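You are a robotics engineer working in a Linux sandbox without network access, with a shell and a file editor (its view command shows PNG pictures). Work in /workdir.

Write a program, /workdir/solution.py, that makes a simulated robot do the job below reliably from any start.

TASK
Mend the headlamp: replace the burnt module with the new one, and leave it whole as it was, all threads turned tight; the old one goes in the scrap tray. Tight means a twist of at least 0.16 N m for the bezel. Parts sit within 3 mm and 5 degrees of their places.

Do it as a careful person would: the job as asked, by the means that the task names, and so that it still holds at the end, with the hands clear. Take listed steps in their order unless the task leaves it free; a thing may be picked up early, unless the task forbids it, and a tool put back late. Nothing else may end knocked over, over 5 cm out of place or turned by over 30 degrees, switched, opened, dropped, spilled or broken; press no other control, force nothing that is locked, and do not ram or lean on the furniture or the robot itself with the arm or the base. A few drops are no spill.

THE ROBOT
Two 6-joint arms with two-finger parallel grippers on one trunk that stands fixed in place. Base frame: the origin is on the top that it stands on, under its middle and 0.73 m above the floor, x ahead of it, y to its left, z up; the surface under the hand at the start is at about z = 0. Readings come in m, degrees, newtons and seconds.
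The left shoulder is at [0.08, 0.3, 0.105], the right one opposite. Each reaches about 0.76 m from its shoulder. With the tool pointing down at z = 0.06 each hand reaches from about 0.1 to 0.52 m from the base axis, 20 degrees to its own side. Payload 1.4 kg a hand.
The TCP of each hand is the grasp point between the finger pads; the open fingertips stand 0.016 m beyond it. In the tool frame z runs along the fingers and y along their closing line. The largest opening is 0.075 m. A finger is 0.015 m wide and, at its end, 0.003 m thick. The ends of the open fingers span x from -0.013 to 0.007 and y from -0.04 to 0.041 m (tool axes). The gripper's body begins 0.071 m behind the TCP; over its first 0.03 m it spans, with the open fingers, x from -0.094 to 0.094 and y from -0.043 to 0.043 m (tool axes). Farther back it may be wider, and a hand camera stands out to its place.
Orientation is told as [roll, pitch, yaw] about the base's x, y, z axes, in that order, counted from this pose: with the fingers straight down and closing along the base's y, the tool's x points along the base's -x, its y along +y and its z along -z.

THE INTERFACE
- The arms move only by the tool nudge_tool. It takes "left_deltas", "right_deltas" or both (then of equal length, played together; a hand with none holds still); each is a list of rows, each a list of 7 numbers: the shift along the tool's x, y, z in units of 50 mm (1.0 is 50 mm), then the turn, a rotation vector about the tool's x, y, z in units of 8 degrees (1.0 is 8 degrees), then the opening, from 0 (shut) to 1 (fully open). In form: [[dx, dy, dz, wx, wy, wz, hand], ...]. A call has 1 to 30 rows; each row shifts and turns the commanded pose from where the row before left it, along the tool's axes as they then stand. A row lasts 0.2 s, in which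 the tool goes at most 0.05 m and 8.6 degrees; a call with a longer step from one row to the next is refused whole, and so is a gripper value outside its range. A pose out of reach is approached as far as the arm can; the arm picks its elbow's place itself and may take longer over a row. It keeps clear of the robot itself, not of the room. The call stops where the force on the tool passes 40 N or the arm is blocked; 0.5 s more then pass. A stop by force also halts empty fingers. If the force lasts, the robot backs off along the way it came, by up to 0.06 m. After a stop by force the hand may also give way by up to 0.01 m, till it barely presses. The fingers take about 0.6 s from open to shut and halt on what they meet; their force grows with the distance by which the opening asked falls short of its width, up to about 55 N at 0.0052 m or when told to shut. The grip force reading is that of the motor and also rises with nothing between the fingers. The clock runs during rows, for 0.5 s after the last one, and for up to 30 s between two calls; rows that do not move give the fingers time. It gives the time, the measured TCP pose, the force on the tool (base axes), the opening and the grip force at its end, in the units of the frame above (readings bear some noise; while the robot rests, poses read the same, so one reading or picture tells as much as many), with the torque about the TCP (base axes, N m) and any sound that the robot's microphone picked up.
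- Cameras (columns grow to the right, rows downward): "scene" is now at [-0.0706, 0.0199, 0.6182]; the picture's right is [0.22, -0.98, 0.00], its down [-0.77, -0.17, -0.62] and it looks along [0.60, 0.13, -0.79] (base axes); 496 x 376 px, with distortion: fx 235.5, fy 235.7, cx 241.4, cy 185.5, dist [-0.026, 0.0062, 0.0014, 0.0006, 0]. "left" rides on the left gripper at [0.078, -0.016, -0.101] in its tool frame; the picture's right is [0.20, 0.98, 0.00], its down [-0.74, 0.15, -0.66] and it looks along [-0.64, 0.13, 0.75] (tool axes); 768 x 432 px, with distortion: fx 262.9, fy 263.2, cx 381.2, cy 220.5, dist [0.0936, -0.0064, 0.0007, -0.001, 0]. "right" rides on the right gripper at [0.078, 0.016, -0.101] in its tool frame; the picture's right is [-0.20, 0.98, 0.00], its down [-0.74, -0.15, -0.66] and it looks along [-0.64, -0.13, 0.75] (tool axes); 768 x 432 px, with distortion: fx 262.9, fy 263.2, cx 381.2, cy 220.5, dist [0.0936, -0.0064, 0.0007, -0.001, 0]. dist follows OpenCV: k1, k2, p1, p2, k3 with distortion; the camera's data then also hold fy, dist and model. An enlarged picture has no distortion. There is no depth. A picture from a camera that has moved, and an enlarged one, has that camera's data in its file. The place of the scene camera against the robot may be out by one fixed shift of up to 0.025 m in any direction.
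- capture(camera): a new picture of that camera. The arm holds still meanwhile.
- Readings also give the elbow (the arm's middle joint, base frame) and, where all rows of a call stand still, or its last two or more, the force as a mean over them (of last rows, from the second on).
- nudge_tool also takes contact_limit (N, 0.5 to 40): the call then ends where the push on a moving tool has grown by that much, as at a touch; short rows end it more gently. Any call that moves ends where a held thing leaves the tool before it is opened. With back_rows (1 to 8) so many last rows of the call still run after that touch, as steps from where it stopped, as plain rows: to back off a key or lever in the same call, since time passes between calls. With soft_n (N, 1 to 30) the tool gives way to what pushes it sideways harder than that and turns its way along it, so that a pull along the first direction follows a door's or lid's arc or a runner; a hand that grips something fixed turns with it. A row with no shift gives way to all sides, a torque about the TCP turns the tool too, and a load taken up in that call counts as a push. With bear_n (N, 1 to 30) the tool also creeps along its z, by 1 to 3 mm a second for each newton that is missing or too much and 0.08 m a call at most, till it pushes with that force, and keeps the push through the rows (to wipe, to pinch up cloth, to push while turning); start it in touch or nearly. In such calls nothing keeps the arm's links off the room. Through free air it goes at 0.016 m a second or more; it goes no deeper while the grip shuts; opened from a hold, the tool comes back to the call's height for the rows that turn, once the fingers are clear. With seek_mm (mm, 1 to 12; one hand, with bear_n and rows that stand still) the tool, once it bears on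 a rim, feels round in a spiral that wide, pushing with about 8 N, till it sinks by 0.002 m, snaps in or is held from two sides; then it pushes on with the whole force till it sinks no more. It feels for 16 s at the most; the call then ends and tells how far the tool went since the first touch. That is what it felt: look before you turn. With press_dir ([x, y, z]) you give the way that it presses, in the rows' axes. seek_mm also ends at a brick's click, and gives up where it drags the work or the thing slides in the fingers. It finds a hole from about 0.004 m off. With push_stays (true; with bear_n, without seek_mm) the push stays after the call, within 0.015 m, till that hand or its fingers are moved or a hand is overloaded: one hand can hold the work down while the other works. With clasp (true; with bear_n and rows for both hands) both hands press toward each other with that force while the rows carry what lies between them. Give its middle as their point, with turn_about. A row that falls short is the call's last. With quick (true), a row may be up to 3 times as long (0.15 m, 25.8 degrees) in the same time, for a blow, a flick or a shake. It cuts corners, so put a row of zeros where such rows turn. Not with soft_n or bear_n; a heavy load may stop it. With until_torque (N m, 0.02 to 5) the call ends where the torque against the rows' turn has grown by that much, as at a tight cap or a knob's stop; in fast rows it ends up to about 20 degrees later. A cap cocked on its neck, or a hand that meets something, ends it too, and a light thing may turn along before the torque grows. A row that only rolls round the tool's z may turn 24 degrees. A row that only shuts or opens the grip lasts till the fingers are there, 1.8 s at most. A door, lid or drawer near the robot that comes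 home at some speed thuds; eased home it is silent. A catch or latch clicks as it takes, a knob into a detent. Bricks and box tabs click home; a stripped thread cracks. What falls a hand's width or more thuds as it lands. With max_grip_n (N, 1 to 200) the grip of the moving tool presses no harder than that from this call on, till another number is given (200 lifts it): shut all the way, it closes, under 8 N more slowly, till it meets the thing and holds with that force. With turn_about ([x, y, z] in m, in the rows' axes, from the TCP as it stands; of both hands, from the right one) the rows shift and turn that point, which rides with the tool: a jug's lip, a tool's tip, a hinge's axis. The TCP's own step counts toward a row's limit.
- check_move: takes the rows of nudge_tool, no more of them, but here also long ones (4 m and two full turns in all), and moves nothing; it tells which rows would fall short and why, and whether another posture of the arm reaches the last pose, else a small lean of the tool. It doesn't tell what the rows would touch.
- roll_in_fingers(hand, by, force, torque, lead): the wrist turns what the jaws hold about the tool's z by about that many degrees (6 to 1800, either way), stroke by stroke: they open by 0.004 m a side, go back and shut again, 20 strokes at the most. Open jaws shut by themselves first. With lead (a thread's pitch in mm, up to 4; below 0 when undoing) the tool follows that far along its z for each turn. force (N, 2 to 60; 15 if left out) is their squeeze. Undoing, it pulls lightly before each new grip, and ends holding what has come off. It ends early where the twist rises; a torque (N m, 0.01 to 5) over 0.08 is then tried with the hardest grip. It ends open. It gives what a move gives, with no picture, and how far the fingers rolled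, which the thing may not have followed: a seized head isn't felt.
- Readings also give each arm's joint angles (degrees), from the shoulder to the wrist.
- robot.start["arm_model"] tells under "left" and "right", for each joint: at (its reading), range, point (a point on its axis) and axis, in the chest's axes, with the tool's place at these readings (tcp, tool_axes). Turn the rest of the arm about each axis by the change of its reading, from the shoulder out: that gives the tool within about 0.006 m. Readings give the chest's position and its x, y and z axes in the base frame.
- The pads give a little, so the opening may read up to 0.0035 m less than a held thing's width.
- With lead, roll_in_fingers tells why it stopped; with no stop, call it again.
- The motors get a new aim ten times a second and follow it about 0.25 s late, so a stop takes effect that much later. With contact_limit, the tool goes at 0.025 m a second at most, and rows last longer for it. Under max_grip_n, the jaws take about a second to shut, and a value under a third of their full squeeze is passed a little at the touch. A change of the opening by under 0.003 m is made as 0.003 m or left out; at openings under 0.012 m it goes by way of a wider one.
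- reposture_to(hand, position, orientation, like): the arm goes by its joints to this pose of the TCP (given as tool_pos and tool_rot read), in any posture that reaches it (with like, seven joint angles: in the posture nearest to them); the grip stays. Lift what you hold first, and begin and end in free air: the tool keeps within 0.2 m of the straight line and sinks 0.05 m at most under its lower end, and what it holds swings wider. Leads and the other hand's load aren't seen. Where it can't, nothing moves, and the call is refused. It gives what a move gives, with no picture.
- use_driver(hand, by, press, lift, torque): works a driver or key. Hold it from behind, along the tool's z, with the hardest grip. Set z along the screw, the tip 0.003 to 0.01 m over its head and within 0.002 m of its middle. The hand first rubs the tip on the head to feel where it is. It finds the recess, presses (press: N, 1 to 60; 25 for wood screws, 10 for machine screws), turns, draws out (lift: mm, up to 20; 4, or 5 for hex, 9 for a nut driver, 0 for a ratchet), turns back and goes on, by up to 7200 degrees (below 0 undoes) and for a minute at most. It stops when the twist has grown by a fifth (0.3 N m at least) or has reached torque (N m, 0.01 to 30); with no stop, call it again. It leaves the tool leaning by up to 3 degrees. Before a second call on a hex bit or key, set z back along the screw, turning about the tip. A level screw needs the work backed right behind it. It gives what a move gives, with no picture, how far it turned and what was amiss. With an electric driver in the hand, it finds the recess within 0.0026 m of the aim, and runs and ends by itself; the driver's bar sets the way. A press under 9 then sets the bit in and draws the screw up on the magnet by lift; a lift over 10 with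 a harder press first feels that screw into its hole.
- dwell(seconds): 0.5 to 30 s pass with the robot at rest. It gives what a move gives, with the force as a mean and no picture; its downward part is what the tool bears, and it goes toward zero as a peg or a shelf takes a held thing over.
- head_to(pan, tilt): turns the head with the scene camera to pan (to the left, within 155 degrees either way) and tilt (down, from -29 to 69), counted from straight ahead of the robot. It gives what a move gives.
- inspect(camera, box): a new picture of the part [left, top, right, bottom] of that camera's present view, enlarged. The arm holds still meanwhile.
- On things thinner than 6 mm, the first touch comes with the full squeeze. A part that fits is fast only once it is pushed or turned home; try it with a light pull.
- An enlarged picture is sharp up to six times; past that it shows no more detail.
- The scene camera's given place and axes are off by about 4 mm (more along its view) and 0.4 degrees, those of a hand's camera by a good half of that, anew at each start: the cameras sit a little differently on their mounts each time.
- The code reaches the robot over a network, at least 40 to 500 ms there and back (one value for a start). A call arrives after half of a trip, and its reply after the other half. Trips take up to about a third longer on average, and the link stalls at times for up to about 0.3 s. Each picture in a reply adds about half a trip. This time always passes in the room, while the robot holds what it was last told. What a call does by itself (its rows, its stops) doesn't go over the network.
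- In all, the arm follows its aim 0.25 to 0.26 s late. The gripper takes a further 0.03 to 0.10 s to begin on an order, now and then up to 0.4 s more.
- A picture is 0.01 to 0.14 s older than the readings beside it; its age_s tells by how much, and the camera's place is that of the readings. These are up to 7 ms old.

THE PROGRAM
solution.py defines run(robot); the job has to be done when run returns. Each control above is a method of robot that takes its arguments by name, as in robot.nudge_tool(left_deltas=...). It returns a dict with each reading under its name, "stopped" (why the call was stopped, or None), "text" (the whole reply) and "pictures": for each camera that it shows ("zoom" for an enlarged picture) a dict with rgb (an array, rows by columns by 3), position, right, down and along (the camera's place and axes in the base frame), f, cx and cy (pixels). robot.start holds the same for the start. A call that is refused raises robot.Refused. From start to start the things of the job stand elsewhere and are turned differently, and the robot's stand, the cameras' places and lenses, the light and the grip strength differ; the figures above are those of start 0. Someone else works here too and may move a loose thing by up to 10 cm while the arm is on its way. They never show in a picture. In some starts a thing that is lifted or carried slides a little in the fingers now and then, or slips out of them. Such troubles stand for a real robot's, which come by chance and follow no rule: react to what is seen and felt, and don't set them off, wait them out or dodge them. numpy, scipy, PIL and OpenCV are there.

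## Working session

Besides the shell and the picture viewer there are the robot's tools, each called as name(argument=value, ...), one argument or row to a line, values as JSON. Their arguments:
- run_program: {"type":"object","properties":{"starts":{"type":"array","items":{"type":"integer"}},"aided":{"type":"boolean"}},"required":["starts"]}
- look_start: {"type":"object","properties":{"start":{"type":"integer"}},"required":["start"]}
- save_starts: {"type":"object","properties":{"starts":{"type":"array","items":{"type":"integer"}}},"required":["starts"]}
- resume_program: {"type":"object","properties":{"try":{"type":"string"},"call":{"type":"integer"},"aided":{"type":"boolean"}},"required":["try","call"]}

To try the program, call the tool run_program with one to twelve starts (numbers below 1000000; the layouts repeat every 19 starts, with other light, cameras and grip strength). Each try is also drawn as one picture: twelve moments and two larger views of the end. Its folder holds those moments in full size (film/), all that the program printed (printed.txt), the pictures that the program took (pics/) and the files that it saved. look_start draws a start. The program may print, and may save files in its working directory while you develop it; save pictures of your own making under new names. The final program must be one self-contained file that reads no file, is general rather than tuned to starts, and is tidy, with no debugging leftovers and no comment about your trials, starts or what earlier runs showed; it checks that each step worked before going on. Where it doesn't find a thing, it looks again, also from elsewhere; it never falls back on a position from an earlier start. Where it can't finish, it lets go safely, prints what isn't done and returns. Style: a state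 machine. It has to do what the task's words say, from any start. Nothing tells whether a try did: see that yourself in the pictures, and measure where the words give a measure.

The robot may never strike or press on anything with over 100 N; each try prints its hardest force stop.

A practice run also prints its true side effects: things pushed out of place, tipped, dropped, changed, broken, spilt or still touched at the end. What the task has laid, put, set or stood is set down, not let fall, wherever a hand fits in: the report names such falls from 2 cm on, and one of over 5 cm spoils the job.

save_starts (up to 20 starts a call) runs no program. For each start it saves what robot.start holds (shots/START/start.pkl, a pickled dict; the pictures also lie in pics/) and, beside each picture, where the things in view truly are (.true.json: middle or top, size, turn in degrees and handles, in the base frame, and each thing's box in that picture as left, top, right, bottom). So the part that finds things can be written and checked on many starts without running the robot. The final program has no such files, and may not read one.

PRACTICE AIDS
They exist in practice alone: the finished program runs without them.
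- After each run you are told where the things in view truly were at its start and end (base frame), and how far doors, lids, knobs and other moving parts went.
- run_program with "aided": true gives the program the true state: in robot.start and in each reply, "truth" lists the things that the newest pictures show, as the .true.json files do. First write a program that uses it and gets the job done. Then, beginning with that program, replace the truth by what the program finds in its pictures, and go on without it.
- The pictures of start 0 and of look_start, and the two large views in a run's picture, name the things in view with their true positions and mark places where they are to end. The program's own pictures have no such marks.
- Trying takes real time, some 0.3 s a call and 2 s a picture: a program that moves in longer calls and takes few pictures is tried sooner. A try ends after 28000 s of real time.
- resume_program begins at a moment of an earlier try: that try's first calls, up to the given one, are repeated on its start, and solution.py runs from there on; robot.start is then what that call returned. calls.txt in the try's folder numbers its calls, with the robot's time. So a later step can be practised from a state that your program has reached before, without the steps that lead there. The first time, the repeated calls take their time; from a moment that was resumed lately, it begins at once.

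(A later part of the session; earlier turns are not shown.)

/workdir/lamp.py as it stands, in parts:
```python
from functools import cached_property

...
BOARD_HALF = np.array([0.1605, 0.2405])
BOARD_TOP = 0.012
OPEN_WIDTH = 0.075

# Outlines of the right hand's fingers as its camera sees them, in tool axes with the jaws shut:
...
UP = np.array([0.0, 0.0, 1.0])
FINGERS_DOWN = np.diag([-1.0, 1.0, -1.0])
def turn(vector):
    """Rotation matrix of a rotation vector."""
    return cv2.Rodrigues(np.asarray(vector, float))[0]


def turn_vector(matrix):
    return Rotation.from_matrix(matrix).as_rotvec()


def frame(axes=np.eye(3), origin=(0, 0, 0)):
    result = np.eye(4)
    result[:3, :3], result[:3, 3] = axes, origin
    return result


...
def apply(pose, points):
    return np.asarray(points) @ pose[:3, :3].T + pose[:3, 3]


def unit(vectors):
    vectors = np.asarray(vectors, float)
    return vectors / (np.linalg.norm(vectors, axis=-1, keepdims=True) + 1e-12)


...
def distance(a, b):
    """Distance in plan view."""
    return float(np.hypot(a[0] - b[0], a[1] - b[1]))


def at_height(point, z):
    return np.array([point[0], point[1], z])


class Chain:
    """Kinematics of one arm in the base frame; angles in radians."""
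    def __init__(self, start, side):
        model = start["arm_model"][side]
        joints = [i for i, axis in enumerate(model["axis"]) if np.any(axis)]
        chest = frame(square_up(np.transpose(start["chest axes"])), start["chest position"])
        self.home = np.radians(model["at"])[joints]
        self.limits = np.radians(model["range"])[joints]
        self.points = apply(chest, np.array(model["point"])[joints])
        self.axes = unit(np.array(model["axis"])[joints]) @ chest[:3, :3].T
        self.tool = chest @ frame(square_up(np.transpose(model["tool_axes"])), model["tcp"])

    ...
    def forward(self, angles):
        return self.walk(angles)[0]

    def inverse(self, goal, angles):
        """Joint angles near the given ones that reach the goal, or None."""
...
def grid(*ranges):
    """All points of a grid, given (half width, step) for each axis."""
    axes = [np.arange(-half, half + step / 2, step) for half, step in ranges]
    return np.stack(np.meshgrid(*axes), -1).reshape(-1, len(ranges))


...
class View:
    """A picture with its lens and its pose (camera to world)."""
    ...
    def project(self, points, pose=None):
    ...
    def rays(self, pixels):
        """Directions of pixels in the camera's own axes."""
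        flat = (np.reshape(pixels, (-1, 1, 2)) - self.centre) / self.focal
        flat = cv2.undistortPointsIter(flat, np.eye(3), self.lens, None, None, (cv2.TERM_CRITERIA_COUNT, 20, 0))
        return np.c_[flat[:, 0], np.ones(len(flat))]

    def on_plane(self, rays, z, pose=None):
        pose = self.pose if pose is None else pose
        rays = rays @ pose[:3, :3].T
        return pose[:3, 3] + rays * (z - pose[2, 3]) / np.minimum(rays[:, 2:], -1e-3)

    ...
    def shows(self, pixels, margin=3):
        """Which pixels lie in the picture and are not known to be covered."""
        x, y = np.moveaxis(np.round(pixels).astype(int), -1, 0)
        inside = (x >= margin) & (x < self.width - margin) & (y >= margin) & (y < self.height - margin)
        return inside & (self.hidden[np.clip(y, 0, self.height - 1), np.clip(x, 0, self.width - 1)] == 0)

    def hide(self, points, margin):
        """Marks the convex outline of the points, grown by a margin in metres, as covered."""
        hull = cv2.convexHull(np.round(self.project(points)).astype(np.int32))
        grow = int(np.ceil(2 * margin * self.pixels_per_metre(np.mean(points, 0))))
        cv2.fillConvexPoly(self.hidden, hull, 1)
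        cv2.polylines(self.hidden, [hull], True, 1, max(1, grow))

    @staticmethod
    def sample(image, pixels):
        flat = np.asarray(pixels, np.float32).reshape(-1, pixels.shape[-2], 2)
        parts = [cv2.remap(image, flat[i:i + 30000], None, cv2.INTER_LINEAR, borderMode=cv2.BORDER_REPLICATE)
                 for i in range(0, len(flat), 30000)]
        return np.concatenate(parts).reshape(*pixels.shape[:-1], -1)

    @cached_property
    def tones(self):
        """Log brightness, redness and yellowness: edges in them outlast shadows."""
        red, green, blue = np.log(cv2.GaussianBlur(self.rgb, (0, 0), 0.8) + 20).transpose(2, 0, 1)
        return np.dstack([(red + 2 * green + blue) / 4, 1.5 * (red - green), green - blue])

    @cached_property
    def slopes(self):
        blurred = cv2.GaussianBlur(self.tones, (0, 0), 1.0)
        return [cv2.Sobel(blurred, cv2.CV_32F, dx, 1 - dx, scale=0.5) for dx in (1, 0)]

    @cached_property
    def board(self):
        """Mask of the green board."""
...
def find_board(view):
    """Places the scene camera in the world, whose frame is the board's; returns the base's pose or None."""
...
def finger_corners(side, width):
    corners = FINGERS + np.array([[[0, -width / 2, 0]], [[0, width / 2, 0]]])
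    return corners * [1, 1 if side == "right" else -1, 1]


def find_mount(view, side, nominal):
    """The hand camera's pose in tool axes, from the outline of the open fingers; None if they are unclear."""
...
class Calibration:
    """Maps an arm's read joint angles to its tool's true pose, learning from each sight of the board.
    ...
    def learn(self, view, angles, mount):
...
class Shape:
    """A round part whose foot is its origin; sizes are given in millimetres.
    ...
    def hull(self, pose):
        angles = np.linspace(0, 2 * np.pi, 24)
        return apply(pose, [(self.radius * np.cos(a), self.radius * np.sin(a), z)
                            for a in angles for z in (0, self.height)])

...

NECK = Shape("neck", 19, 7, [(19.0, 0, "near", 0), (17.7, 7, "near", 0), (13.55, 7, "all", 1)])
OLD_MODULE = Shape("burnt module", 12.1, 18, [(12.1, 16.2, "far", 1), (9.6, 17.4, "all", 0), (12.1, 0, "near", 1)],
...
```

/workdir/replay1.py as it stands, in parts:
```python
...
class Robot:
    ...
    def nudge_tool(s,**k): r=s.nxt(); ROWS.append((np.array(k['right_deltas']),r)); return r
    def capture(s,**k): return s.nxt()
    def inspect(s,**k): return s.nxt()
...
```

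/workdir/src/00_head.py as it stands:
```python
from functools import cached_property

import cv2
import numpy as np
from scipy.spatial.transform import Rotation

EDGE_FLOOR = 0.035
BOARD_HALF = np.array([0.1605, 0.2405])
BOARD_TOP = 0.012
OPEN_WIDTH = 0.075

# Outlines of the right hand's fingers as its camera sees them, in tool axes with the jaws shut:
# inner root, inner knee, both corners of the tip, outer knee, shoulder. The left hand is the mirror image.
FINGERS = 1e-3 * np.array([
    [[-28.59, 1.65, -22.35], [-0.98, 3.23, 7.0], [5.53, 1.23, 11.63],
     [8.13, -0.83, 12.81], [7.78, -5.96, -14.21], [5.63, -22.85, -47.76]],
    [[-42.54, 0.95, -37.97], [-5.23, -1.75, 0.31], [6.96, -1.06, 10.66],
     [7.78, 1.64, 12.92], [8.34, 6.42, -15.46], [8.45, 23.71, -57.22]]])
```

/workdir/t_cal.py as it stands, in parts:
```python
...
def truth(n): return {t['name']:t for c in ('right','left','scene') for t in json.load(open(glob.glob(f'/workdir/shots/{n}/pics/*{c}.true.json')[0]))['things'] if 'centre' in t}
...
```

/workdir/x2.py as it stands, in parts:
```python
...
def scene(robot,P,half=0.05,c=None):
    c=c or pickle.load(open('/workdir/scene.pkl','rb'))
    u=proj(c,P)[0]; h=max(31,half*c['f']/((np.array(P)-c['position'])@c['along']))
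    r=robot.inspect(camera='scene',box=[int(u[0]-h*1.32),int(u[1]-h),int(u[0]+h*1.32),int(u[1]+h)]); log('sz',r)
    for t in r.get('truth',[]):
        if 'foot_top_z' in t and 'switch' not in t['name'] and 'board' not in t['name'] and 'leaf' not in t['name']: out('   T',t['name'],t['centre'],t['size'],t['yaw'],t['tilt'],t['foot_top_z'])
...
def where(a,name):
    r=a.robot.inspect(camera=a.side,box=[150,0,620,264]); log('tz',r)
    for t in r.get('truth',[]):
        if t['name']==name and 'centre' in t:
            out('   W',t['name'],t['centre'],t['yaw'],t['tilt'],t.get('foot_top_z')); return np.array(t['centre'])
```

```bash
cd /workdir; python3 - <<'E'
s=open('src/40_parts.py').read()
i=s.index('NECK = Shape')
s=s[:i]+'''class Part(Shape):
    """A shape that gets handled.

    A face is (radius, height, tones against the board's). The pads take the part at the height pads
    above its foot with the force squeeze; on the lamp its foot sits at the height seat.
    """

    def __init__(self, name, radius, height, rings, walls, faces, pads, squeeze, seat):
        super().__init__(name, radius, height, rings, walls)
        self.pads, self.squeeze, self.seat = pads / 1000, squeeze, seat / 1000
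        angles = np.linspace(0, 2 * np.pi, 6, endpoint=False)
        self.face_points = np.array([(r * np.cos(a), r * np.sin(a), z) for r, z, _ in faces for a in angles]) / 1000
        self.face_tones = np.repeat([tones for _, _, tones in faces], len(angles), 0)

    def unlikeness(self, view, feet):
        """How far the colours are from those of the part standing at each foot, from 0 to 1."""
        pixels = view.project(feet[:, None] + self.face_points)
        miss = np.sum(((view.sample(view.tones, pixels) - view.board_tones - self.face_tones) / TONE_DOUBT) ** 2, -1)
        return np.where(view.shows(pixels), miss / (miss + 3), 1).mean(1)

    def likely_feet(self, view, z):
        """The spots on or near the board where the colours best suit the part."""
        feet = grid((BOARD_HALF[0] + 0.1, 0.002), (BOARD_HALF[1] + 0.1, 0.002), (0, 1)) + z * UP
        unlikeness, best = self.unlikeness(view, feet), []
        while len(best) < 4 and unlikeness.min() < 0.6:
            best.append(feet[unlikeness.argmin()])
            unlikeness[np.linalg.norm(feet - best[-1], axis=1) < self.radius] = 1
        return best


NECK = Shape("neck", 19, 7, [(19.0, 0, "near", 0), (17.7, 7, "near", 0), (13.55, 7, "all", 1)])
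OLD_MODULE = Part("burnt module", 12.1, 18,
                  rings=[(12.1, 16.2, "far", 1), (9.6, 17.4, "all", 0), (12.1, 0, "near", 1)],
                  walls=[(12.15, 2, 15, 1)],
                  faces=[(6, 17.4, (-0.85, 0.27, 0.05)), (11, 17, (-0.75, 0.17, -0.04))],
                  pads=14.5, squeeze=15, seat=43)
NEW_MODULE = Part("new module", 12.1, 18,
                  rings=[(12.1, 16.2, "far", 0), (9.6, 17.4, "all", -1), (12.1, 0, "near", 0)],
                  walls=[(12.15, 2, 15, 0)],
                  faces=[(1, 19, (0.35, 0.19, 0.5)), (6.5, 17.4, (0.55, 0.11, -0.04))],
                  pads=14.5, squeeze=15, seat=43)
OPTICS = Part("reflector and lens", 17.7, 32,
              rings=[(17.7, 32, "all", -1), (17.75, 23, "near", 0), (17.65, 0, "near", 0)],
              walls=[(17.7, 2, 22, 0)],
              faces=[(5, 32, (0.35, 0.01, -0.09)), (14, 32, (0.3, 0.02, -0.09))],
              pads=11, squeeze=15, seat=55)
BEZEL = Part("bezel", 23.6, 48.6,
             rings=[(23.55, 0, "near", 1), (14.5, 48.6, "all", 0), (22.3, 48.3, "far", 1)],
             walls=[(23.65, 3, 40, 1)],
             faces=[(8, 48.6, (-1.5, 0.1, -0.04)), (18.5, 48.6, (-0.9, 0.08, -0.12))],
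             pads=18, squeeze=22, seat=48)


def find_patch(view, redness, yellowness, z):
    """Middle and sides of the largest patch on or near the board whose colour lies in the given ranges, or None."""
    _, red, yellow = np.moveaxis(view.tones - view.board_tones, -1, 0)
    mask = (redness[0] < red) & (red < redness[1]) & (yellowness[0] < yellow) & (yellow < yellowness[1])
    mask = cv2.morphologyEx(mask.astype(np.uint8), cv2.MORPH_OPEN, np.ones((3, 3)))
    rows, columns = np.nonzero(mask)
    if len(rows) < 40:
        return None
    points = view.on_plane(view.rays(np.c_[columns, rows].astype(float)), z)[:, :2]
    points = points[np.all(np.abs(points) < BOARD_HALF + [0.04, 0.12], 1)]
    if len(points) < 40:
        return None
    points = points[np.linalg.norm(points - np.median(points, 0), axis=1) < 0.08]
    if len(points) < 40:
        return None
    middle, sides, _ = cv2.minAreaRect(points.astype(np.float32))
    return np.array(middle), np.sort(sides)


def find_lamp(view):
    """Foot of the lamp's neck, roughly, or None."""
    patch = find_patch(view, (0.62, 1.1), (0.2, 1.0), BODY_TOP - 0.005)
    return at_height(patch[0], BODY_TOP) if patch and 0.03 < patch[1][0] and patch[1][1] < 0.1 else None


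def find_tray(view):
    """Middle of the scrap tray's floor, or None unless all of it is seen."""
    patch = find_patch(view, (0.9, 3.0), (-0.3, 0.2), TRAY_FLOOR + 0.007)
    return at_height(patch[0], TRAY_FLOOR) if patch and np.abs(patch[1] - TRAY_SIDES - 0.008).max() < 0.02 else None


'''
open('src/40_parts.py','w').write(s)
s=open('src/20_view.py').read()
s=s.replace('''    @cached_property
    def rim(self):''','''    @cached_property
    def board_tones(self):
        return np.median(self.tones[self.board] if self.board.any() else self.tones.reshape(-1, 3), 0)

    @cached_property
    def rim(self):''')
open('src/20_view.py','w').write(s)
s=open('src/00_head.py').read()
s=s.replace('''OPEN_WIDTH = 0.075
''','''BODY_TOP = 0.043
TRAY_FLOOR = 0.016
TRAY_SIDES = np.array([0.07, 0.09])
TONE_DOUBT = np.array([0.3, 0.12, 0.15])
OPEN_WIDTH = 0.075
PADS = np.array([0.002, 0.0, 0.012])
''').replace("from functools","from enum import Enum, auto\nfrom functools")
open('src/00_head.py','w').write(s)
E
cat > src/50_arm.py <<'E'
# ---------------------------------------------------------------- the arms

class Trouble(Exception):
    """A step did not turn out as it should."""


def hold_for(part, lean):
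    """Tool pose in the axes of an upright part that the pads take."""
    return frame(turn([0, -np.radians(lean), 0]) @ FINGERS_DOWN, part.pads * UP) @ frame(origin=-PADS)


class Arm:
    """One arm with its gripper and camera.

    It is steered by the foot of an upright part that it holds or is about to take: hold is the tool's pose
    in that part's axes, and spin (degrees) turns the hand clockwise from the line out of the shoulder.
    """

    FRICTION = np.radians([0.2, 0.7, 0.55, 0.4, 0.25, 0.35])
    SHAKE = np.outer([2.2, -1.9, 1.6, -1.4, 1.25, -1.1, 1.0, -0.9, 0.8, -0.7, 0], FRICTION * [1, 1, -1, 1, 1, 1])

    def __init__(self, robot, side, base):
        self.robot, self.side = robot, side
        self.chain = Chain(robot.start, side)
        self.calibration = Calibration(self.chain, base)
        self.shoulder = apply(base, self.chain.points[0])
        self.outward = base[:3, 1] * (1 if side == "left" else -1)
        self.ahead = base[:3, 0]
        self.read(robot.start)
        self.command = self.goal = self.angles
        self.opening, self.part = 1.0, None
        self.hold, self.spin = frame(FINGERS_DOWN), 0
        view = View(robot.start["pictures"][side])
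        self.told_mount = np.linalg.inv(self.chain.forward(self.angles)) @ view.told
        self.mount = find_mount(view, side, self.told_mount)

    def read(self, reply):
        reading = {key[len(self.side) + 1:]: value for key, value in reply.items() if key.startswith(self.side + "_")}
        axes = Rotation.from_euler("xyz", reading["tool_rot"], degrees=True).as_matrix() @ FINGERS_DOWN
        rough = np.radians(reading["joint angles"])[self.chain.joints]
        fine = self.chain.inverse(frame(axes, reading["tool_pos"]), rough)
        self.angles = rough if fine is None else fine
        self.width, self.twist = reading["gripper_width"], reading["ft_torque"][2]

    @property
    def tool(self):
        return self.calibration.tool(self.angles)

    @property
    def held(self):
        """Pose of the part that the hand holds or aims at."""
        return self.tool @ np.linalg.inv(self.hold)

    def bearing(self, point):
        return np.arctan2(point[1] - self.shoulder[1], point[0] - self.shoulder[0])

    def stand(self, point, spin):
        return frame(turn((self.bearing(point) - np.radians(spin)) * UP), point)

    def margin(self, point, spin, hold):
        """Degrees left to the nearest joint limit, or to a stretched elbow, in that pose."""
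        seed = np.r_[self.bearing(point), self.chain.home[1:5], np.radians(spin)]
        angles = self.calibration.angles(self.stand(point, spin) @ hold, seed)
        if angles is None:
            return -90
        low, high = self.chain.limits.T
        return np.degrees(min(np.min(angles - low), np.min(high - angles), (angles[2] - np.radians(35)) / 2))

    def send(self, rows, **options):
        try:
            reply = self.robot.nudge_tool(**{self.side + "_deltas": rows}, **options)
        except self.robot.Refused as refusal:
            raise Trouble(f"a move was refused ({refusal})")
        self.read(reply)
        if reply["stopped"]:
            self.command = self.goal = self.angles
            raise Trouble(f"the {self.side} arm stopped ({reply['stopped']})")

    def play(self, commands):
        """Commands the joint angles one after the other, a row each."""
        low, high = (self.chain.limits + np.radians([0.5, -0.5])).T
        rows, angles = [], self.command
        for target in np.clip(commands, low, high):
            whole = np.linalg.inv(self.chain.forward(angles)) @ self.chain.forward(target)
            pieces = 1 + int(max(np.linalg.norm(whole[:3, 3]) / 0.047,
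                                 np.degrees(np.linalg.norm(turn_vector(whole[:3, :3]))) / 8.3))
            poses = [self.chain.forward(between) for between in np.linspace(angles, target, pieces + 1)]
            for before, after in zip(poses, poses[1:]):
                step = np.linalg.inv(before) @ after
                rows.append(np.r_[step[:3, 3] / 0.05, np.degrees(turn_vector(step[:3, :3])) / 8, self.opening].tolist())
            angles = target
        for first in range(0, len(rows), 30):
            self.send(rows[first:first + 30])
        self.command = angles
        if self.part and not self.holds(self.part):
            raise Trouble(f"the {self.part.name} left the fingers")

    def follow(self, poses):
        """Moves the tool through the poses, leading each joint by its friction."""
        path = [self.goal]
        for pose in poses:
            path.append(self.calibration.angles(pose, path[-1]))
            if path[-1] is None:
                raise Trouble(f"the {self.side} arm cannot reach")
        self.play(path[1:] + self.FRICTION * np.clip(np.diff(path, axis=0) / np.radians(0.08), -1, 1))
        self.goal = path[-1]

    def move(self, point, spin=None, step=0.025, swing=6.5):
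        """Takes the part's foot straight to the point, by at most step metres and swing degrees a row."""
        self.spin = self.spin if spin is None else spin
        start = self.calibration.tool(self.goal) @ np.linalg.inv(self.hold)
        origin = start[:3, 3]
        first_spin = (np.degrees(self.bearing(origin) - np.arctan2(start[1, 0], start[0, 0])) + 180) % 360 - 180
        tilt = turn_vector(self.stand(origin, first_spin)[:3, :3].T @ start[:3, :3])
        rows = 1 + int(max(np.linalg.norm(point - origin) / step, abs(self.spin - first_spin) / swing,
                           np.degrees(np.linalg.norm(tilt)) / swing))
        self.follow([self.stand(origin + (point - origin) * t, first_spin + (self.spin - first_spin) * t)
                     @ frame(turn(tilt * (1 - t))) @ self.hold for t in np.arange(1, rows + 1) / rows])

    def settle(self, point):
        """Comes to rest right on the point: a fading shake frees the joints from their friction."""
        goal = self.calibration.angles(self.stand(point, self.spin) @ self.hold, self.goal)
        if goal is None:
            raise Trouble(f"the {self.side} arm cannot reach")
        self.play(goal + self.SHAKE)
        self.goal = goal
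        self.command = self.command + 0.6 * (self.angles - self.command)

    def wiggle(self, point, radius):
        """Spirals out from the point and back to it."""
        offsets = [radius * np.sin(np.pi * t) * np.array([np.cos(8 * np.pi * t), np.sin(8 * np.pi * t), 0])
                   for t in np.arange(1, 31) / 30]
        self.follow([self.stand(point + offset, self.spin) @ self.hold for offset in offsets])

    def rise(self, z):
        if self.held[2, 3] < z - 0.002:
            self.move(at_height(self.held[:3, 3], z), step=0.012)

    def holds(self, part):
        return abs(self.width - 2 * part.radius + 0.0013) < 0.002

    def open(self, width=OPEN_WIDTH):
        self.opening, self.part = min(1.0, width / OPEN_WIDTH), None
        self.send([[0, 0, 0, 0, 0, 0, self.opening]])

    def close(self, part, squeeze=None):
        self.opening = 0.0
        self.send([[0, 0, 0, 0, 0, 0, 0.0]], max_grip_n=squeeze or part.squeeze)
        if not self.holds(part):
            raise Trouble(f"the fingers did not close on the {part.name}")
        self.part = part

    def placed(self, picture):
        """The view of a picture from this hand's camera, with the fingers marked."""
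        view, tool = View(picture), self.tool
        view.pose = tool @ self.mount
        for corners in finger_corners(self.side, self.width):
            view.hide(apply(tool, [*corners[2:], [0.008, corners[2, 1], -0.05]]), 0.0005)
        return view

    def look(self):
        """A wide view, from which the arm also learns where it truly is."""
        picture = self.robot.capture(camera=self.side)["pictures"][self.side]
        bare = View(picture)
        if self.mount is None:
            self.mount = find_mount(bare, self.side, self.told_mount)
            if self.mount is None:
                raise Trouble(f"the {self.side} fingers cannot be made out")
        self.sure = self.calibration.learn(bare, self.angles, self.mount)
        return self.placed(picture)

    def close_up(self, wide, points):
        box = wide.box_round(points)
        return self.placed(self.robot.inspect(camera=self.side, box=box)["pictures"]["zoom"])


E
python3 - <<'E'
s=open('/workdir/src/20_view.py').read()
s=s.replace('''    @staticmethod
    def sample(''','''    def box_round(self, points):
        """A box of the picture's own proportions round the points, for an enlarged picture."""
        pixels, size = self.project(points), np.array([self.width, self.height])
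        half = size / 2 * np.clip(np.max((np.ptp(pixels, axis=0) + 12) / size), 1 / 6, 1)
        middle = np.clip((pixels.min(0) + pixels.max(0)) / 2, half, size - half)
        return np.r_[middle - half, middle + half].round().astype(int).tolist()

    @staticmethod
    def sample(''')
open('/workdir/src/20_view.py','w').write(s)
s=open('/workdir/src/10_geometry.py').read()
s=s.replace('''        joints = [i for''','''        self.joints = joints = [i for''')
open('/workdir/src/10_geometry.py','w').write(s)
E
cat > src/60_job.py <<'E'
# ---------------------------------------------------------------- the job

class Step(Enum):
    SURVEY = "find the things"
    UNSCREW = "unscrew the bezel"
    PARK_BEZEL = "take off the bezel"
    PARK_OPTICS = "take off the reflector and lens"
    SCRAP_OLD = "put the burnt module in the scrap tray"
    FIT_NEW = "put in the new module"
    FIT_OPTICS = "put back the reflector and lens"
    FIT_BEZEL = "put back the bezel"
    TIGHTEN = "screw the bezel tight"
    DONE = "clear the hands"


STROKE = 100
PITCH = 0.0015
BEZEL_HOME = 0.0435
TRIES = 4


def tilt_of(pose):
    return float(np.degrees(np.arccos(min(1.0, pose[2, 2]))))


class Job:
    def __init__(self, robot):
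        self.robot = robot
        self.arms = []
        self.scene = self.lamp = self.tray = None
        self.feet = {}

    # -- seeing

    def overview(self):
        """An enlarged view of the board from the scene camera."""
        box = self.scene.box_round(grid(*[(half + 0.05, 2 * half + 0.1) for half in BOARD_HALF], (0, 1)))
        view = View(self.robot.inspect(camera="scene", box=box)["pictures"]["zoom"])
        view.pose = self.scene.pose
        return view

    def on_lamp(self, part):
        return part in self.feet and distance(self.feet[part], self.lamp) < 0.012

    def find_standing(self, view, part):
        """Foot of the part if it stands free anywhere in the view, or None."""
        best, merit = None, 0.55
        for foot in part.likely_feet(view, BOARD_TOP):
            pose, support = part.spot(view, frame(origin=foot), grid((0.005, 0.001), (0.005, 0.001), (0, 1)))
            if support > merit and part.unlikeness(view, pose[None, :3, 3]) < 0.6:
                best, merit = pose[:3, 3], support
        return best

    def search(self, part, view=None):
        """Finds a part that is not where it was: in the view at hand, from above, then from nearby."""
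        def views():
            if view:
                yield view
            for arm in self.arms:
                self.rest(arm)
            yield self.overview()
            for arm in self.arms:
                for spin in (0, 60, -60):
                    yield self.look_over_board(arm, spin)
                self.rest(arm)

        for each in views():
            foot = self.find_standing(each, part)
            if foot is not None:
                self.feet[part] = foot
                return
        raise Trouble(f"the {part.name} is nowhere to be seen")

    def measure(self, arm, wide, *sought):
        """Poses of shapes, each given with its expected pose and how far off it may be; None for one not seen.

        Earlier shapes may cover later ones.
        """
        close, poses = None, []
        for shape, expected, reach in sought:
            held = shape is arm.part
            tilt, rise = (0.08, 0.005) if held else (0.01, 0.0012)
            shifts = grid((reach, 0.001), (reach, 0.001), (0.006 if held else 0.002, 0.001))
            pose, support = shape.spot(wide, expected, shifts)
            if close is None:
                close = arm.close_up(wide, np.vstack([shape.hull(pose)] + [s.hull(p) for s, p, _ in sought[1:]]))
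            pose = shape.fit(wide, pose, tilt, rise)[0]
            pose, share = shape.fit(close, pose, tilt, rise)
            poses.append(pose if support > 0.45 and share > 0.45 else None)
            for view in (wide, close):
                view.hide(shape.hull(expected if poses[-1] is None else pose), 0.0005)
        return poses

    def sight(self, arm, part, reach, wide=None):
        """Foot of a part that stands near where it was last seen, or None."""
        foot = self.feet[part]
        shape = NECK if part is OLD_MODULE and self.on_lamp(part) else part
        pose, = self.measure(arm, wide or arm.look(), (shape, frame(origin=foot), reach))
        if pose is None:
            return None
        self.feet[part] = pose[:3, 3]
        return pose[:3, 3]

    # -- moving

    def skyline(self):
        """Height at which things pass over all that stands on the board."""
        return 0.008 + max([BODY_TOP + NECK.height] + [foot[2] + part.height for part, foot in self.feet.items()])

    def clear_height(self, arm, hold=None):
        """Height of the foot at which the fingertips, and a part between them, pass over everything."""
        tips = apply(arm.hold if hold is None else hold, PADS + 0.004 * UP)[2]
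        return self.skyline() - (0 if arm.part else tips - 0.006)

    def travel(self, arm, point, spin, hold=None):
        arm.rise(self.clear_height(arm))
        if hold is not None:
            arm.hold = hold
        arm.move(at_height(point, max(point[2], self.clear_height(arm))), spin)

    def rest(self, arm):
        point = at_height(arm.shoulder + 0.24 * arm.ahead + 0.09 * arm.outward, 0.15)
        if distance(arm.tool[:3, 3], point) > 0.03:
            self.travel(arm, point, 0, frame(FINGERS_DOWN))

    def use(self, arm):
        for other in self.arms:
            if other is not arm:
                self.rest(other)
        return arm

    def look_over_board(self, arm, spin):
        way = unit(at_height(-arm.shoulder, 0))
        self.travel(self.use(arm), at_height(arm.shoulder + 0.26 * way, 0.17), spin, frame(FINGERS_DOWN))
        return arm.look()

    def crowding(self, arm, part, foot, spin):
        """How far the open fingers would stand into other things."""
        others = [(self.feet[p], p.radius) for p in self.feet if p is not part] + [(self.tray, 0.057)]
        others += [(self.lamp + [0, y, 0], 0.05 if y == 0 else 0.02) for y in np.arange(-5, 6) * 0.03]
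        fingers = apply(arm.stand(foot, spin), [[0, y * (part.radius + 0.022), 0] for y in (-1, 1)])
        return sum(max(0, radius - distance(finger, place)) for place, radius in others for finger in fingers
                   if distance(place, foot) > radius)

    def plan(self, part, goal):
        """The arm, its hold and its spins here and there that best bring the part to the goal."""
        options, top = [], self.skyline()
        for arm in self.arms:
            for lean in (0, 10, 18, 25):
                hold, best = hold_for(part, lean), []
                for foot in (self.feet[part], goal):
                    high = at_height(foot, top if distance(foot, self.lamp) > 0.012 else part.seat + part.height)
                    best.append(max(
                        (min(6, arm.margin(foot, spin, hold), arm.margin(high, spin, hold)) - abs(spin) / 100
                         - (200 * self.crowding(arm, part, foot, spin) if foot[2] < BODY_TOP - 0.01 else 0), spin)
                        for spin in (0, -30, 30, -60, 60, -90, 90, -STROKE, STROKE)))
                merit = min(best)[0] + 0.2 * max(best)[0] - lean / 15 - 3 * distance(arm.shoulder, goal)
                options.append((merit, arm, hold, best[0][1], best[1][1]))
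        merit, *choice = max(options, key=lambda option: option[0])
        if merit < -8:
            raise Trouble(f"the {part.name} is out of reach")
        return choice

    # -- handling

    def close_on(self, arm, part, squeeze=None):
        """Centres the open fingers on the part, which is nearly between them, and shuts them."""
        for _ in range(3):
            arm.settle(self.feet[part])
            foot = self.sight(arm, part, 0.004)
            if foot is None:
                raise Trouble(f"the {part.name} is not between the fingers")
            if np.linalg.norm(arm.held[:3, 3] - foot) < 0.0015:
                break
        arm.close(part, squeeze)

    def reach_round(self, arm, part, spin, hold):
        """Brings the open fingers down round the part; False if it has gone from its place."""
        self.travel(self.use(arm), self.feet[part], spin, hold)
        arm.open(2 * part.radius + 0.028)
        wide = arm.look()
        foot = self.sight(arm, part, 0.018, wide)
        if foot is None:
            if self.on_lamp(part):
                raise Trouble(f"the {part.name} is not seen on the lamp")
            self.search(part, arm.look())
            return False
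        arm.move(at_height(foot, arm.held[2, 3]))
        arm.move(foot, step=0.008)
        return True

    def fetch(self, part, goal):
        """Takes the part and lifts it clear; returns the arm and its spin for the goal."""
        for _ in range(TRIES):
            arm, hold, spin, spin_there = self.plan(part, goal)
            if self.reach_round(arm, part, spin, hold):
                self.close_on(arm, part)
                return arm, spin_there
        raise Trouble(f"the {part.name} is not where it was seen")

    def lift(self, arm):
        """Lifts the held part clear of all else and notes how it sits in the fingers."""
        part = arm.part
        foot = self.feet.pop(part)
        try:
            arm.move(at_height(foot, self.skyline()), step=0.008)
            self.note_hold(arm, self.measure(arm, arm.look(), (part, arm.held, 0.005))[0])
        except Trouble:
            self.feet[part] = foot
            raise

    def note_hold(self, arm, pose):
        if pose is not None:
            arm.hold = np.linalg.inv(pose) @ arm.tool

    def let_go(self, arm, foot):
        """Opens the fingers, draws back and checks that the part stands where it was put."""
        part = arm.part
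        arm.open(2 * part.radius + 0.016)
        self.feet[part] = foot
        arm.rise(self.clear_height(arm))
        return self.sight(arm, part, 0.008)

    def set_down(self, arm, foot):
        part = arm.part
        arm.move(foot + 0.012 * UP, step=0.012)
        self.note_hold(arm, self.measure(arm, arm.look(), (part, arm.held, 0.005))[0])
        arm.move(foot + 0.006 * UP)
        arm.move(foot - 0.0015 * UP, step=0.002)
        if self.let_go(arm, foot) is None:
            raise Trouble(f"the {part.name} does not stand where it was put")

    def park(self, part, aside):
        """Stands the part on the board between the lamp and the robot."""
        side = min(self.arms, key=lambda arm: distance(arm.shoulder, self.lamp))
        foot = at_height(self.lamp - 0.077 * side.ahead + aside * side.outward, BOARD_TOP)
        arm, spin = self.fetch(part, foot)
        self.lift(arm)
        self.travel(arm, foot, spin)
        self.set_down(arm, foot)

    def line_up(self, arm, z):
        """Holds the part with its foot at that height right over the lamp's neck."""
        part = arm.part
        for _ in range(4):
            arm.settle(at_height(self.lamp, z))
            wide = arm.look()
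            covers = [(OPTICS, frame(origin=self.feet[OPTICS]), 0)] if self.on_lamp(OPTICS) else []
            held, *_, neck = self.measure(arm, wide, (part, arm.held, 0.004), *covers,
                                          (NECK, frame(origin=self.lamp), 0.003))
            self.note_hold(arm, held)
            if neck is not None:
                self.lamp = at_height(neck[:3, 3], BODY_TOP)
            if distance(arm.held[:3, 3], self.lamp) < 0.0008 and tilt_of(arm.held) < 1.2:
                return

    def fit(self, part, hover):
        """Brings the part to the lamp and lowers it from the hover height onto its seat."""
        arm, spin = self.fetch(part, at_height(self.lamp, part.seat))
        self.lift(arm)
        self.travel(arm, self.lamp, spin)
        arm.move(at_height(self.lamp, hover), step=0.008)
        for _ in range(TRIES):
            self.line_up(arm, hover)
            pressed = at_height(self.lamp, part.seat - 0.002)
            arm.move(pressed, step=0.003)
            for radius in (0.002, 0.0035, None):
                self.note_hold(arm, self.measure(arm, arm.look(), (part, arm.held, 0.004))[0])
                if arm.held[2, 3] < part.seat + 0.001 or radius is None:
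                    break
                arm.wiggle(pressed, radius)
            if arm.held[2, 3] < part.seat + 0.001:
                break
            arm.move(at_height(self.lamp, hover), step=0.004)
        else:
            raise Trouble(f"the {part.name} does not go onto its seat")
        foot = self.let_go(arm, at_height(self.lamp, part.seat))
        if foot is None or foot[2] > part.seat + 0.0015:
            raise Trouble(f"the {part.name} does not sit right")

    def begin_strokes(self, spin):
        hold = hold_for(BEZEL, 0)
        arm = max(self.arms, key=lambda arm: arm.margin(self.feet[BEZEL], 0, hold) - 50 * distance(arm.shoulder, self.lamp))
        self.reach_round(arm, BEZEL, spin, hold)
        return arm

    # -- the steps

    def survey(self):
        if not self.arms:
            self.scene = View(self.robot.start["pictures"]["scene"])
            base = find_board(self.scene)
            if base is None:
                raise Trouble("the board is not seen")
            self.arms = [Arm(self.robot, side, base) for side in ("left", "right")]
        self.lamp = find_lamp(self.scene)
        if self.lamp is None:
            raise Trouble("the lamp is not seen")
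        self.feet = {OLD_MODULE: self.lamp, OPTICS: at_height(self.lamp, OPTICS.seat),
                     BEZEL: at_height(self.lamp, BEZEL_HOME)}
        for arm in sorted(self.arms, key=lambda arm: -distance(arm.shoulder, self.lamp)):
            for spin in (-50, 50, 0):
                wide = self.look_over_board(arm, spin)
            if not arm.sure:
                raise Trouble(f"the {arm.side} hand does not see the board")
            if self.sight(arm, BEZEL, 0.02, wide) is None:
                raise Trouble("the bezel is not seen")
        self.lamp = at_height(self.feet[BEZEL], BODY_TOP)
        self.feet.update({part: at_height(self.lamp, part.seat) for part in (OLD_MODULE, OPTICS)})
        self.tray = find_tray(self.scene)
        self.search(NEW_MODULE, wide)
        return Step.UNSCREW

    def unscrew(self):
        arm = self.begin_strokes(STROKE)
        for _ in range(6):
            arm.move(self.feet[BEZEL], STROKE)
            self.close_on(arm, BEZEL, 30)
            arm.move(self.feet[BEZEL] + PITCH * STROKE / 180 * UP, -STROKE)
            arm.open()
        return Step.PARK_BEZEL

    def park_bezel(self):
        self.park(BEZEL, 0.12)
        return Step.PARK_OPTICS

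    def park_optics(self):
        self.park(OPTICS, 0.02)
        return Step.SCRAP_OLD

    def scrap_old(self):
        arm, spin = self.fetch(OLD_MODULE, self.tray)
        self.lift(arm)
        self.travel(arm, self.tray, spin)
        tray = find_tray(arm.look())
        if tray is None:
            raise Trouble("the tray is not seen")
        self.tray = tray
        self.travel(arm, self.tray, spin)
        self.set_down(arm, self.tray)
        return Step.FIT_NEW

    def fit_new(self):
        self.fit(NEW_MODULE, 0.057)
        return Step.FIT_OPTICS

    def fit_optics(self):
        self.fit(OPTICS, 0.07)
        return Step.FIT_BEZEL

    def fit_bezel(self):
        self.fit(BEZEL, 0.093)
        return Step.TIGHTEN

    def tighten(self):
        arm = self.begin_strokes(-STROKE)
        twists, loaded = [], 0
        for _ in range(8):
            arm.move(self.feet[BEZEL], -STROKE)
            self.close_on(arm, BEZEL)
            foot, load = self.feet[BEZEL], 0
            while arm.spin < STROKE:
                angle = 2 if load > 0.15 else 6 if load > 0.07 else 20
                arm.move(foot - PITCH * (arm.spin + angle + STROKE) / 360 * UP, min(STROKE, arm.spin + angle))
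                twists.append(arm.twist)
                load = arm.twist - np.median(twists[:20])
                loaded += angle * (load > 0.15)
                if load > 0.28 or loaded > 36:
                    arm.open()
                    return Step.DONE
            arm.open()
        raise Trouble("the bezel does not get tight")

    def run(self):
        step, failures = Step.SURVEY, 0
        while step is not Step.DONE:
            try:
                step, failures = getattr(self, step.name.lower())(), 0
            except Trouble as trouble:
                print(f"Trying to {step.value}: {trouble}.")
                break
        for arm in self.arms:
            self.rest(arm)


def run(robot):
    Job(robot).run()
E
cat > dev.py <<'E'
"""Development wrapper: logs calls, fits and the truth."""
import sys,pickle,time,traceback,importlib,numpy as np,cv2
sys.path.insert(0,'/workdir')
import lamp
from lamp import *
np.set_printoptions(suppress=True,linewidth=220,precision=1,floatmode='fixed')
G=dict(clock=0,n=0,truth={},pic=0,Bc=None); FITS=[]
def out(*a):
    with open('dbg.txt','a') as f: print(f"[{G['n']} {G['clock']:.0f}s]",*a,file=f)
def W(p): return (np.asarray(p)+(G['Bc'] if G['Bc'] is not None else 0))*1000
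class Rec:
    def __init__(s,r): s.r=r; s.start=r.start; s.Refused=r.Refused; s.see(r.start)
    def see(s,r):
        G['clock']=r.get('clock',G['clock'])
        for t in r.get('truth') or []:
            if 'centre' in t:
                if t['name']=='headlamp board': G['Bc']=np.array([*t['centre'][:2],0])
                if any(k in t['name'] for k in ('switch','board','leaflet')) or 'foot_top_z' not in t: continue
                v=(*t['centre'][:2],t['foot_top_z'][0],t['tilt'])
                if G['truth'].get(t['name'])!=v: out('      TRUTH',t['name'],np.array(v[:3])*1000,'tilt',t['tilt'],'yaw',t['yaw'])
                G['truth'][t['name']]=v
    def __getattr__(s,name):
        def call(**kw):
            G['n']+=1; r=getattr(s.r,name)(**kw); s.see(r); G['last']=r
            for p in r.get('pictures',{}).values(): p['n']=G['n']
            extra=[l for l in r['text'].split('\n') if any(k in l for k in ('sound','hear','reach','stopp','Stop','click','thud','crack'))]
            if r['stopped'] or extra: out('   NOTE',r['stopped'],extra)
            return r
        return call
def wrap(cls,name,fn,before=None):
    if not hasattr(cls,name): return
    f=getattr(cls,name)
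    def g(s,*a,**k):
        pre=before(s,*a,**k) if before else None
        r=f(s,*a,**k); fn(s,r,pre,*a,**k); return r
    setattr(cls,name,g)
def st(a):
    r=G['last']; h=a.held; e=(a.tool[:3,3]-a.calibration.tool(a.goal)[:3,3])*1000
    return f"{a.side[0]} foot {W(h[:3,3])} tilt {lamp.tilt_of(h):.1f} spin {a.spin:.0f} err {e} F {r.get(a.side+'_wrist_force')} tw {a.twist} w {a.width}"
for m in ('move','settle','wiggle'): wrap(Arm,m,lambda s,r,pre,*a,m=m,**k:out(m,st(s)))
for m in ('open','close'): wrap(Arm,m,lambda s,r,pre,*a,m=m,**k:out(m,st(s),G['last'].get(s.side+'_gripper_force')))
wrap(Arm,'look',lambda s,r,pre:out('  look',s.sure,'jump',(s.tool[:3,3]-pre)*1000,'dq',np.degrees(s.calibration.values[:6])),lambda s:s.tool[:3,3])
wrap(View,'__init__',lambda s,r,pre,p:setattr(s,'n',p.get('n',0)))
def spot(s,r,pre,v,*a,**k): G['sup']=r[1]; G['spot']=r[0]
wrap(Shape,'spot',spot)
def fit(s,r,pre,v,p,tilt,rise):
    FITS.append(dict(n=v.n,name=s.name,cam=v.pose,pose=r[0],start=p,share=r[1],tilt=tilt,hidden=np.packbits(v.hidden),zoom=not v.lens.any(),truth=dict(G['truth']),Bc=G['Bc']))
    if not v.lens.any(): out('    fit',s.name,W(r[0][:3,3]),'tilt',np.degrees(r[0][:2,2]),f"sup {G['sup']:.2f} share {r[1]:.2f}",'from spot',(r[0][:3,3]-G['spot'][:3,3])*1000)
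wrap(Shape,'fit',fit)
wrap(Job,'plan',lambda s,r,pre,part,*a:out('PLAN',part.name,r[0].side,'lean',round(float(np.degrees(np.arcsin(r[1][0,2])))),r[2:]))
wrap(Job,'find_standing',lambda s,r,pre,v,part:out('  find',part.name,v.n,None if r is None else W(r)))
for step in Step: wrap(Job,step.name.lower(),lambda *a,**k:None,lambda s,step=step:out('=====',step.name))
for name in ('find_tray','find_lamp'):
    def g(v,f=getattr(lamp,name),name=name):
        r=f(v); out('  '+name,v.n,None if r is None else W(r)); return r
    setattr(lamp,name,g)
_t=Trouble.__init__
def ti(s,*a): _t(s,*a); out('!!!! TROUBLE',*a)
Trouble.__init__=ti
def run(robot):
    t=time.time()
    try: lamp.run(Rec(robot))
    except Exception: out(traceback.format_exc()); print(traceback.format_exc()[-600:])
    finally: out('END real',round(time.time()-t)); pickle.dump(FITS,open('fits.pkl','wb'))
E
cat > solution.py <<'E'
import sys
sys.path.insert(0, '/workdir')
from dev import run
E
python3 build.py; python3 -c "
import lamp,pickle,time,numpy as np
from t_cal import truth
class R: pass
for n in [*range(19),*range(100,120)]:
    S=pickle.load(open(f'shots/{n}/start.pkl','rb')); v=lamp.View(S['pictures']['scene']); B=lamp.find_board(v); T=truth(n%19); Bc=np.array([*T['headlamp board']['centre'][:2],0])
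    l=lamp.find_lamp(v); t=lamp.find_tray(v); j=lamp.Job(None); t0=time.time(); m=j.find_standing(v,lamp.NEW_MODULE)
    f=lambda p,k:None if p is None else ((p+Bc-T[k]['centre'])[:2]*1000).round()
    print(n,f(l,'headlamp body'),f(t,'scrap tray'),f(m,'new module'),round(time.time()-t0,1))
"
```

```text
0 [-3.  3.] [2. 1.] [1. 1.] 0.3
1 [-9.  2.] [2. 2.] None 0.2
2 [-5.  0.] [2. 3.] None 0.2
3 [-6. -0.] [ 3. -1.] [ 2. -1.] 0.2
4 [-4. -0.] [3. 1.] [ 2. -0.] 0.2
5 [-9. -0.] [2. 1.] None 0.2
6 [-4.  1.] [3. 2.] None 0.2
7 [-4.  0.] [2. 2.] [ 2. -1.] 0.2
8 [-6. -0.] [ 3. -0.] [ 2. -0.] 0.2
9 [-9.  1.] [2. 1.] None 0.2
10 [-5.  1.] [2. 2.] None 0.2
11 [-5.  1.] [2. 3.] None 0.2
12 [-5.  0.] [3. 3.] None 0.2
13 [-4. -2.] [2. 3.] None 0.2
14 [-9.  1.] [2. 2.] None 0.2
15 [-6.  1.] [3. 2.] None 0.2
16 [-7.  1.] [2. 2.] None 0.2
17 [-6.  0.] [2. 3.] [ 2. -0.] 0.2
18 [-7. -1.] [3. 3.] None 0.2
100 [-5.  1.] [2. 2.] None 0.2
101 [-7.  0.] [2. 2.] None 0.2
102 [-7.  1.] [3. 3.] None 0.2
103 [-5.  0.] [ 2. -0.] [2. 1.] 0.2
104 [-3.  0.] [2. 1.] [ 2. -0.] 0.2
105 [-6.  0.] [2. 4.] None 0.2
106 [-4.  1.] [3. 3.] None 0.2
107 [-7. -0.] [4. 3.] None 0.2
108 [-6. -0.] [2. 2.] None 0.2
109 [-6.  0.] [2. 1.] None 0.2
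110 [-5.  0.] [3. 3.] None 0.2
111 [-5.  1.] [0. 3.] None 0.2
112 [-6.  1.] [3. 2.] None 0.2
113 [-5.  0.] [3. 3.] None 0.2
114 [-3.  0.] [4. 1.] [ 2. -0.] 0.2
115 [-4.  2.] [2. 2.] [ 2. -0.] 0.2
116 [-5. -0.] [2. 3.] None 0.2
117 [-5.  1.] [ 3. -0.] [ 2. -0.] 0.2
118 [-3. -0.] [3. 1.] [ 2. -0.] 0.2
119 [-6.  0.] [1. 3.] None 0.2
```

run_program(
  starts=[6],
  aided=true,
)

```text
start 6: the program ran to its end; ended at 31 s after 19 calls; force stops 0; side effects: none; picture: runs/019_start6/film.png
truly, at the start (base frame, m): new module middle [0.434, -0.12, 0.023], turned -35.0 degrees; lens middle [0.32, -0.05, 0.08], turned -90.0 degrees; bezel middle [0.32, -0.05, 0.067], turned -90.0 degrees; scrap tray top [0.415, 0.135, 0.016], turned -90.0 degrees; scrap tray middle [0.415, 0.135, 0.022], turned -90.0 degrees; headlamp board middle [0.365, -0.05, 0.012], turned -90.0 degrees; headlamp body middle [0.319, -0.05, 0.031], turned -90.0 degrees; headlamp leaflet middle [0.633, -0.05, 0.133], turned -90.0 degrees
truly, at the end (base frame, m): new module middle [0.434, -0.12, 0.023], turned -35.0 degrees; lens middle [0.32, -0.05, 0.08], turned -90.0 degrees; bezel middle [0.32, -0.05, 0.067], turned -90.0 degrees; scrap tray top [0.415, 0.135, 0.016], turned -90.0 degrees; scrap tray middle [0.415, 0.135, 0.022], turned -90.0 degrees; headlamp body middle [0.319, -0.05, 0.031], turned -90.0 degrees; headlamp board middle [0.365, -0.05, 0.012], turned -90.0 degrees
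Trying to find the things: the bezel is not seen.
```

```bash
cd /workdir; cat runs/019_start6/dbg.txt; ls runs/019_start6/pics; cat runs/019_start6/calls.txt | head -30
```

```text
[0 0s]       TRUTH new module [ 434.0 -120.0   12.0] tilt 0 yaw -35.0
[0 0s]       TRUTH lens [320.0 -50.0  72.0] tilt 0 yaw -90.0
[0 0s]       TRUTH bezel [320.0 -50.0  43.0] tilt 0 yaw -90.0
[0 0s]       TRUTH scrap tray [415.0 135.0  12.0] tilt 0 yaw -90.0
[0 0s]       TRUTH headlamp body [319.0 -50.0  12.0] tilt 0 yaw -90.0
[0 0s] ===== SURVEY
[0 0s]   find_lamp 0 [314.9 -49.2  43.0]
[1 1s] move r foot [ 405.4 -292.6  119.5] tilt 0.1 spin 0 err [ 0.1  0.3 -2.6] F [5.3, 0.5, 1.5] tw -0.05 w 0.075
[2 3s] move r foot [ 307.7 -386.2  150.4] tilt 0.4 spin 0 err [-0.8  1.5  0.4] F [2.3, -0.3, 0.3] tw -0.03 w 0.075
[3 4s] move l foot [402.5 297.2 121.6] tilt 0.4 spin 0 err [ 0.3 -0.6 -0.5] F [1.2, 0.6, -0.5] tw 0.01 w 0.075
[4 6s] move l foot [233.9 102.5 170.9] tilt 0.4 spin -50 err [ 0.0 -0.9  0.9] F [-1.0, 1.5, -1.3] tw -0.04 w 0.075
[5 6s]   look True jump [-4.8  9.4 -3.6] dq [-1.0  0.8  0.7  2.6 -0.7  2.0]
[6 10s] move l foot [234.7 104.7 170.4] tilt 0.1 spin 50 err [0.8 1.2 0.4] F [1.8, -2.0, -0.2] tw 0.02 w 0.075
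[7 10s]   look True jump [-0.6  1.6 -0.7] dq [-0.5  0.8  0.8  2.9 -0.9  2.8]
[8 13s] move l foot [234.4 103.2 170.1] tilt 0.2 spin 0 err [ 0.5 -0.2  0.1] F [-1.0, 0.9, -1.1] tw -0.04 w 0.075
[9 13s]   look True jump [-1.1 -0.1  0.4] dq [-0.2  0.5  1.2  2.9 -0.9  3.1]
[10 13s]     fit bezel [321.8 -51.7  42.1] tilt [-0.5  0.6] sup 0.88 share 0.78 from spot [ 1.9 -1.5  0.6]
[11 16s] move l foot [303.4 394.7 148.0] tilt 0.7 spin 0 err [-1.1  2.4 -2.0] F [-1.1, -1.8, -1.3] tw -0.02 w 0.075
[12 22s] move r foot [ 268.0 -131.5  168.1] tilt 0.5 spin -50 err [ 0.7  0.4 -1.9] F [-0.8, 0.3, -0.2] tw -0.04 w 0.075
[13 22s]   look True jump [-3.9 -4.1  0.8] dq [ 0.4  0.0  0.2  0.6  1.8 -0.4]
[14 26s] move r foot [ 267.5 -132.7  170.3] tilt 0.3 spin 50 err [ 0.1 -0.8  0.3] F [2.7, 2.6, 2.1] tw 0.01 w 0.075
[15 26s]   look True jump [-0.9  0.7  0.1] dq [ 0.4  0.0  0.1  0.7  1.8 -0.6]
[16 28s] move r foot [ 267.4 -132.0  169.4] tilt 0.4 spin 0 err [ 0.1 -0.1 -0.6] F [-1.8, -1.9, -2.2] tw -0.04 w 0.075
[17 28s]   look True jump [ 0.9 -0.7 -0.0] dq [ 0.3  0.2 -0.0  0.6  1.8 -0.6]
[18 28s]     fit bezel [322.8 -47.4  39.1] tilt [-0.1  0.2] sup 0.88 share 0.41 from spot [ 1.0  1.3 -1.0]
[18 28s] !!!! TROUBLE the bezel is not seen
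[19 31s] move r foot [ 308.1 -387.2  148.0] tilt 0.2 spin 0 err [-0.5  0.5 -2.0] F [-2.4, 1.2, -1.9] tw -0.01 w 0.075
[19 31s] END real 34
000_left.json
000_left.png
000_right.json
000_right.png
000_scene.json
000_scene.png
006_left.json
006_left.png
008_left.json
008_left.png
011_left.json
011_left.png
012_zoom.json
012_zoom.png
016_right.json
016_right.png
018_right.json
018_right.png
021_right.json
021_right.png
022_zoom.json
022_zoom.png
1 0.9 s nudge_tool
2 2.7 s nudge_tool
3 3.7 s nudge_tool
4 6.5 s nudge_tool
5 6.6 s capture
6 10.5 s nudge_tool
7 10.6 s capture
8 12.9 s nudge_tool
9 12.9 s capture
10 13.4 s inspect
11 16.5 s nudge_tool
12 21.5 s nudge_tool
13 21.6 s capture
14 25.6 s nudge_tool
15 25.6 s capture
16 28.0 s nudge_tool
17 28.1 s capture
18 28.4 s inspect
19 31.3 s nudge_tool
```

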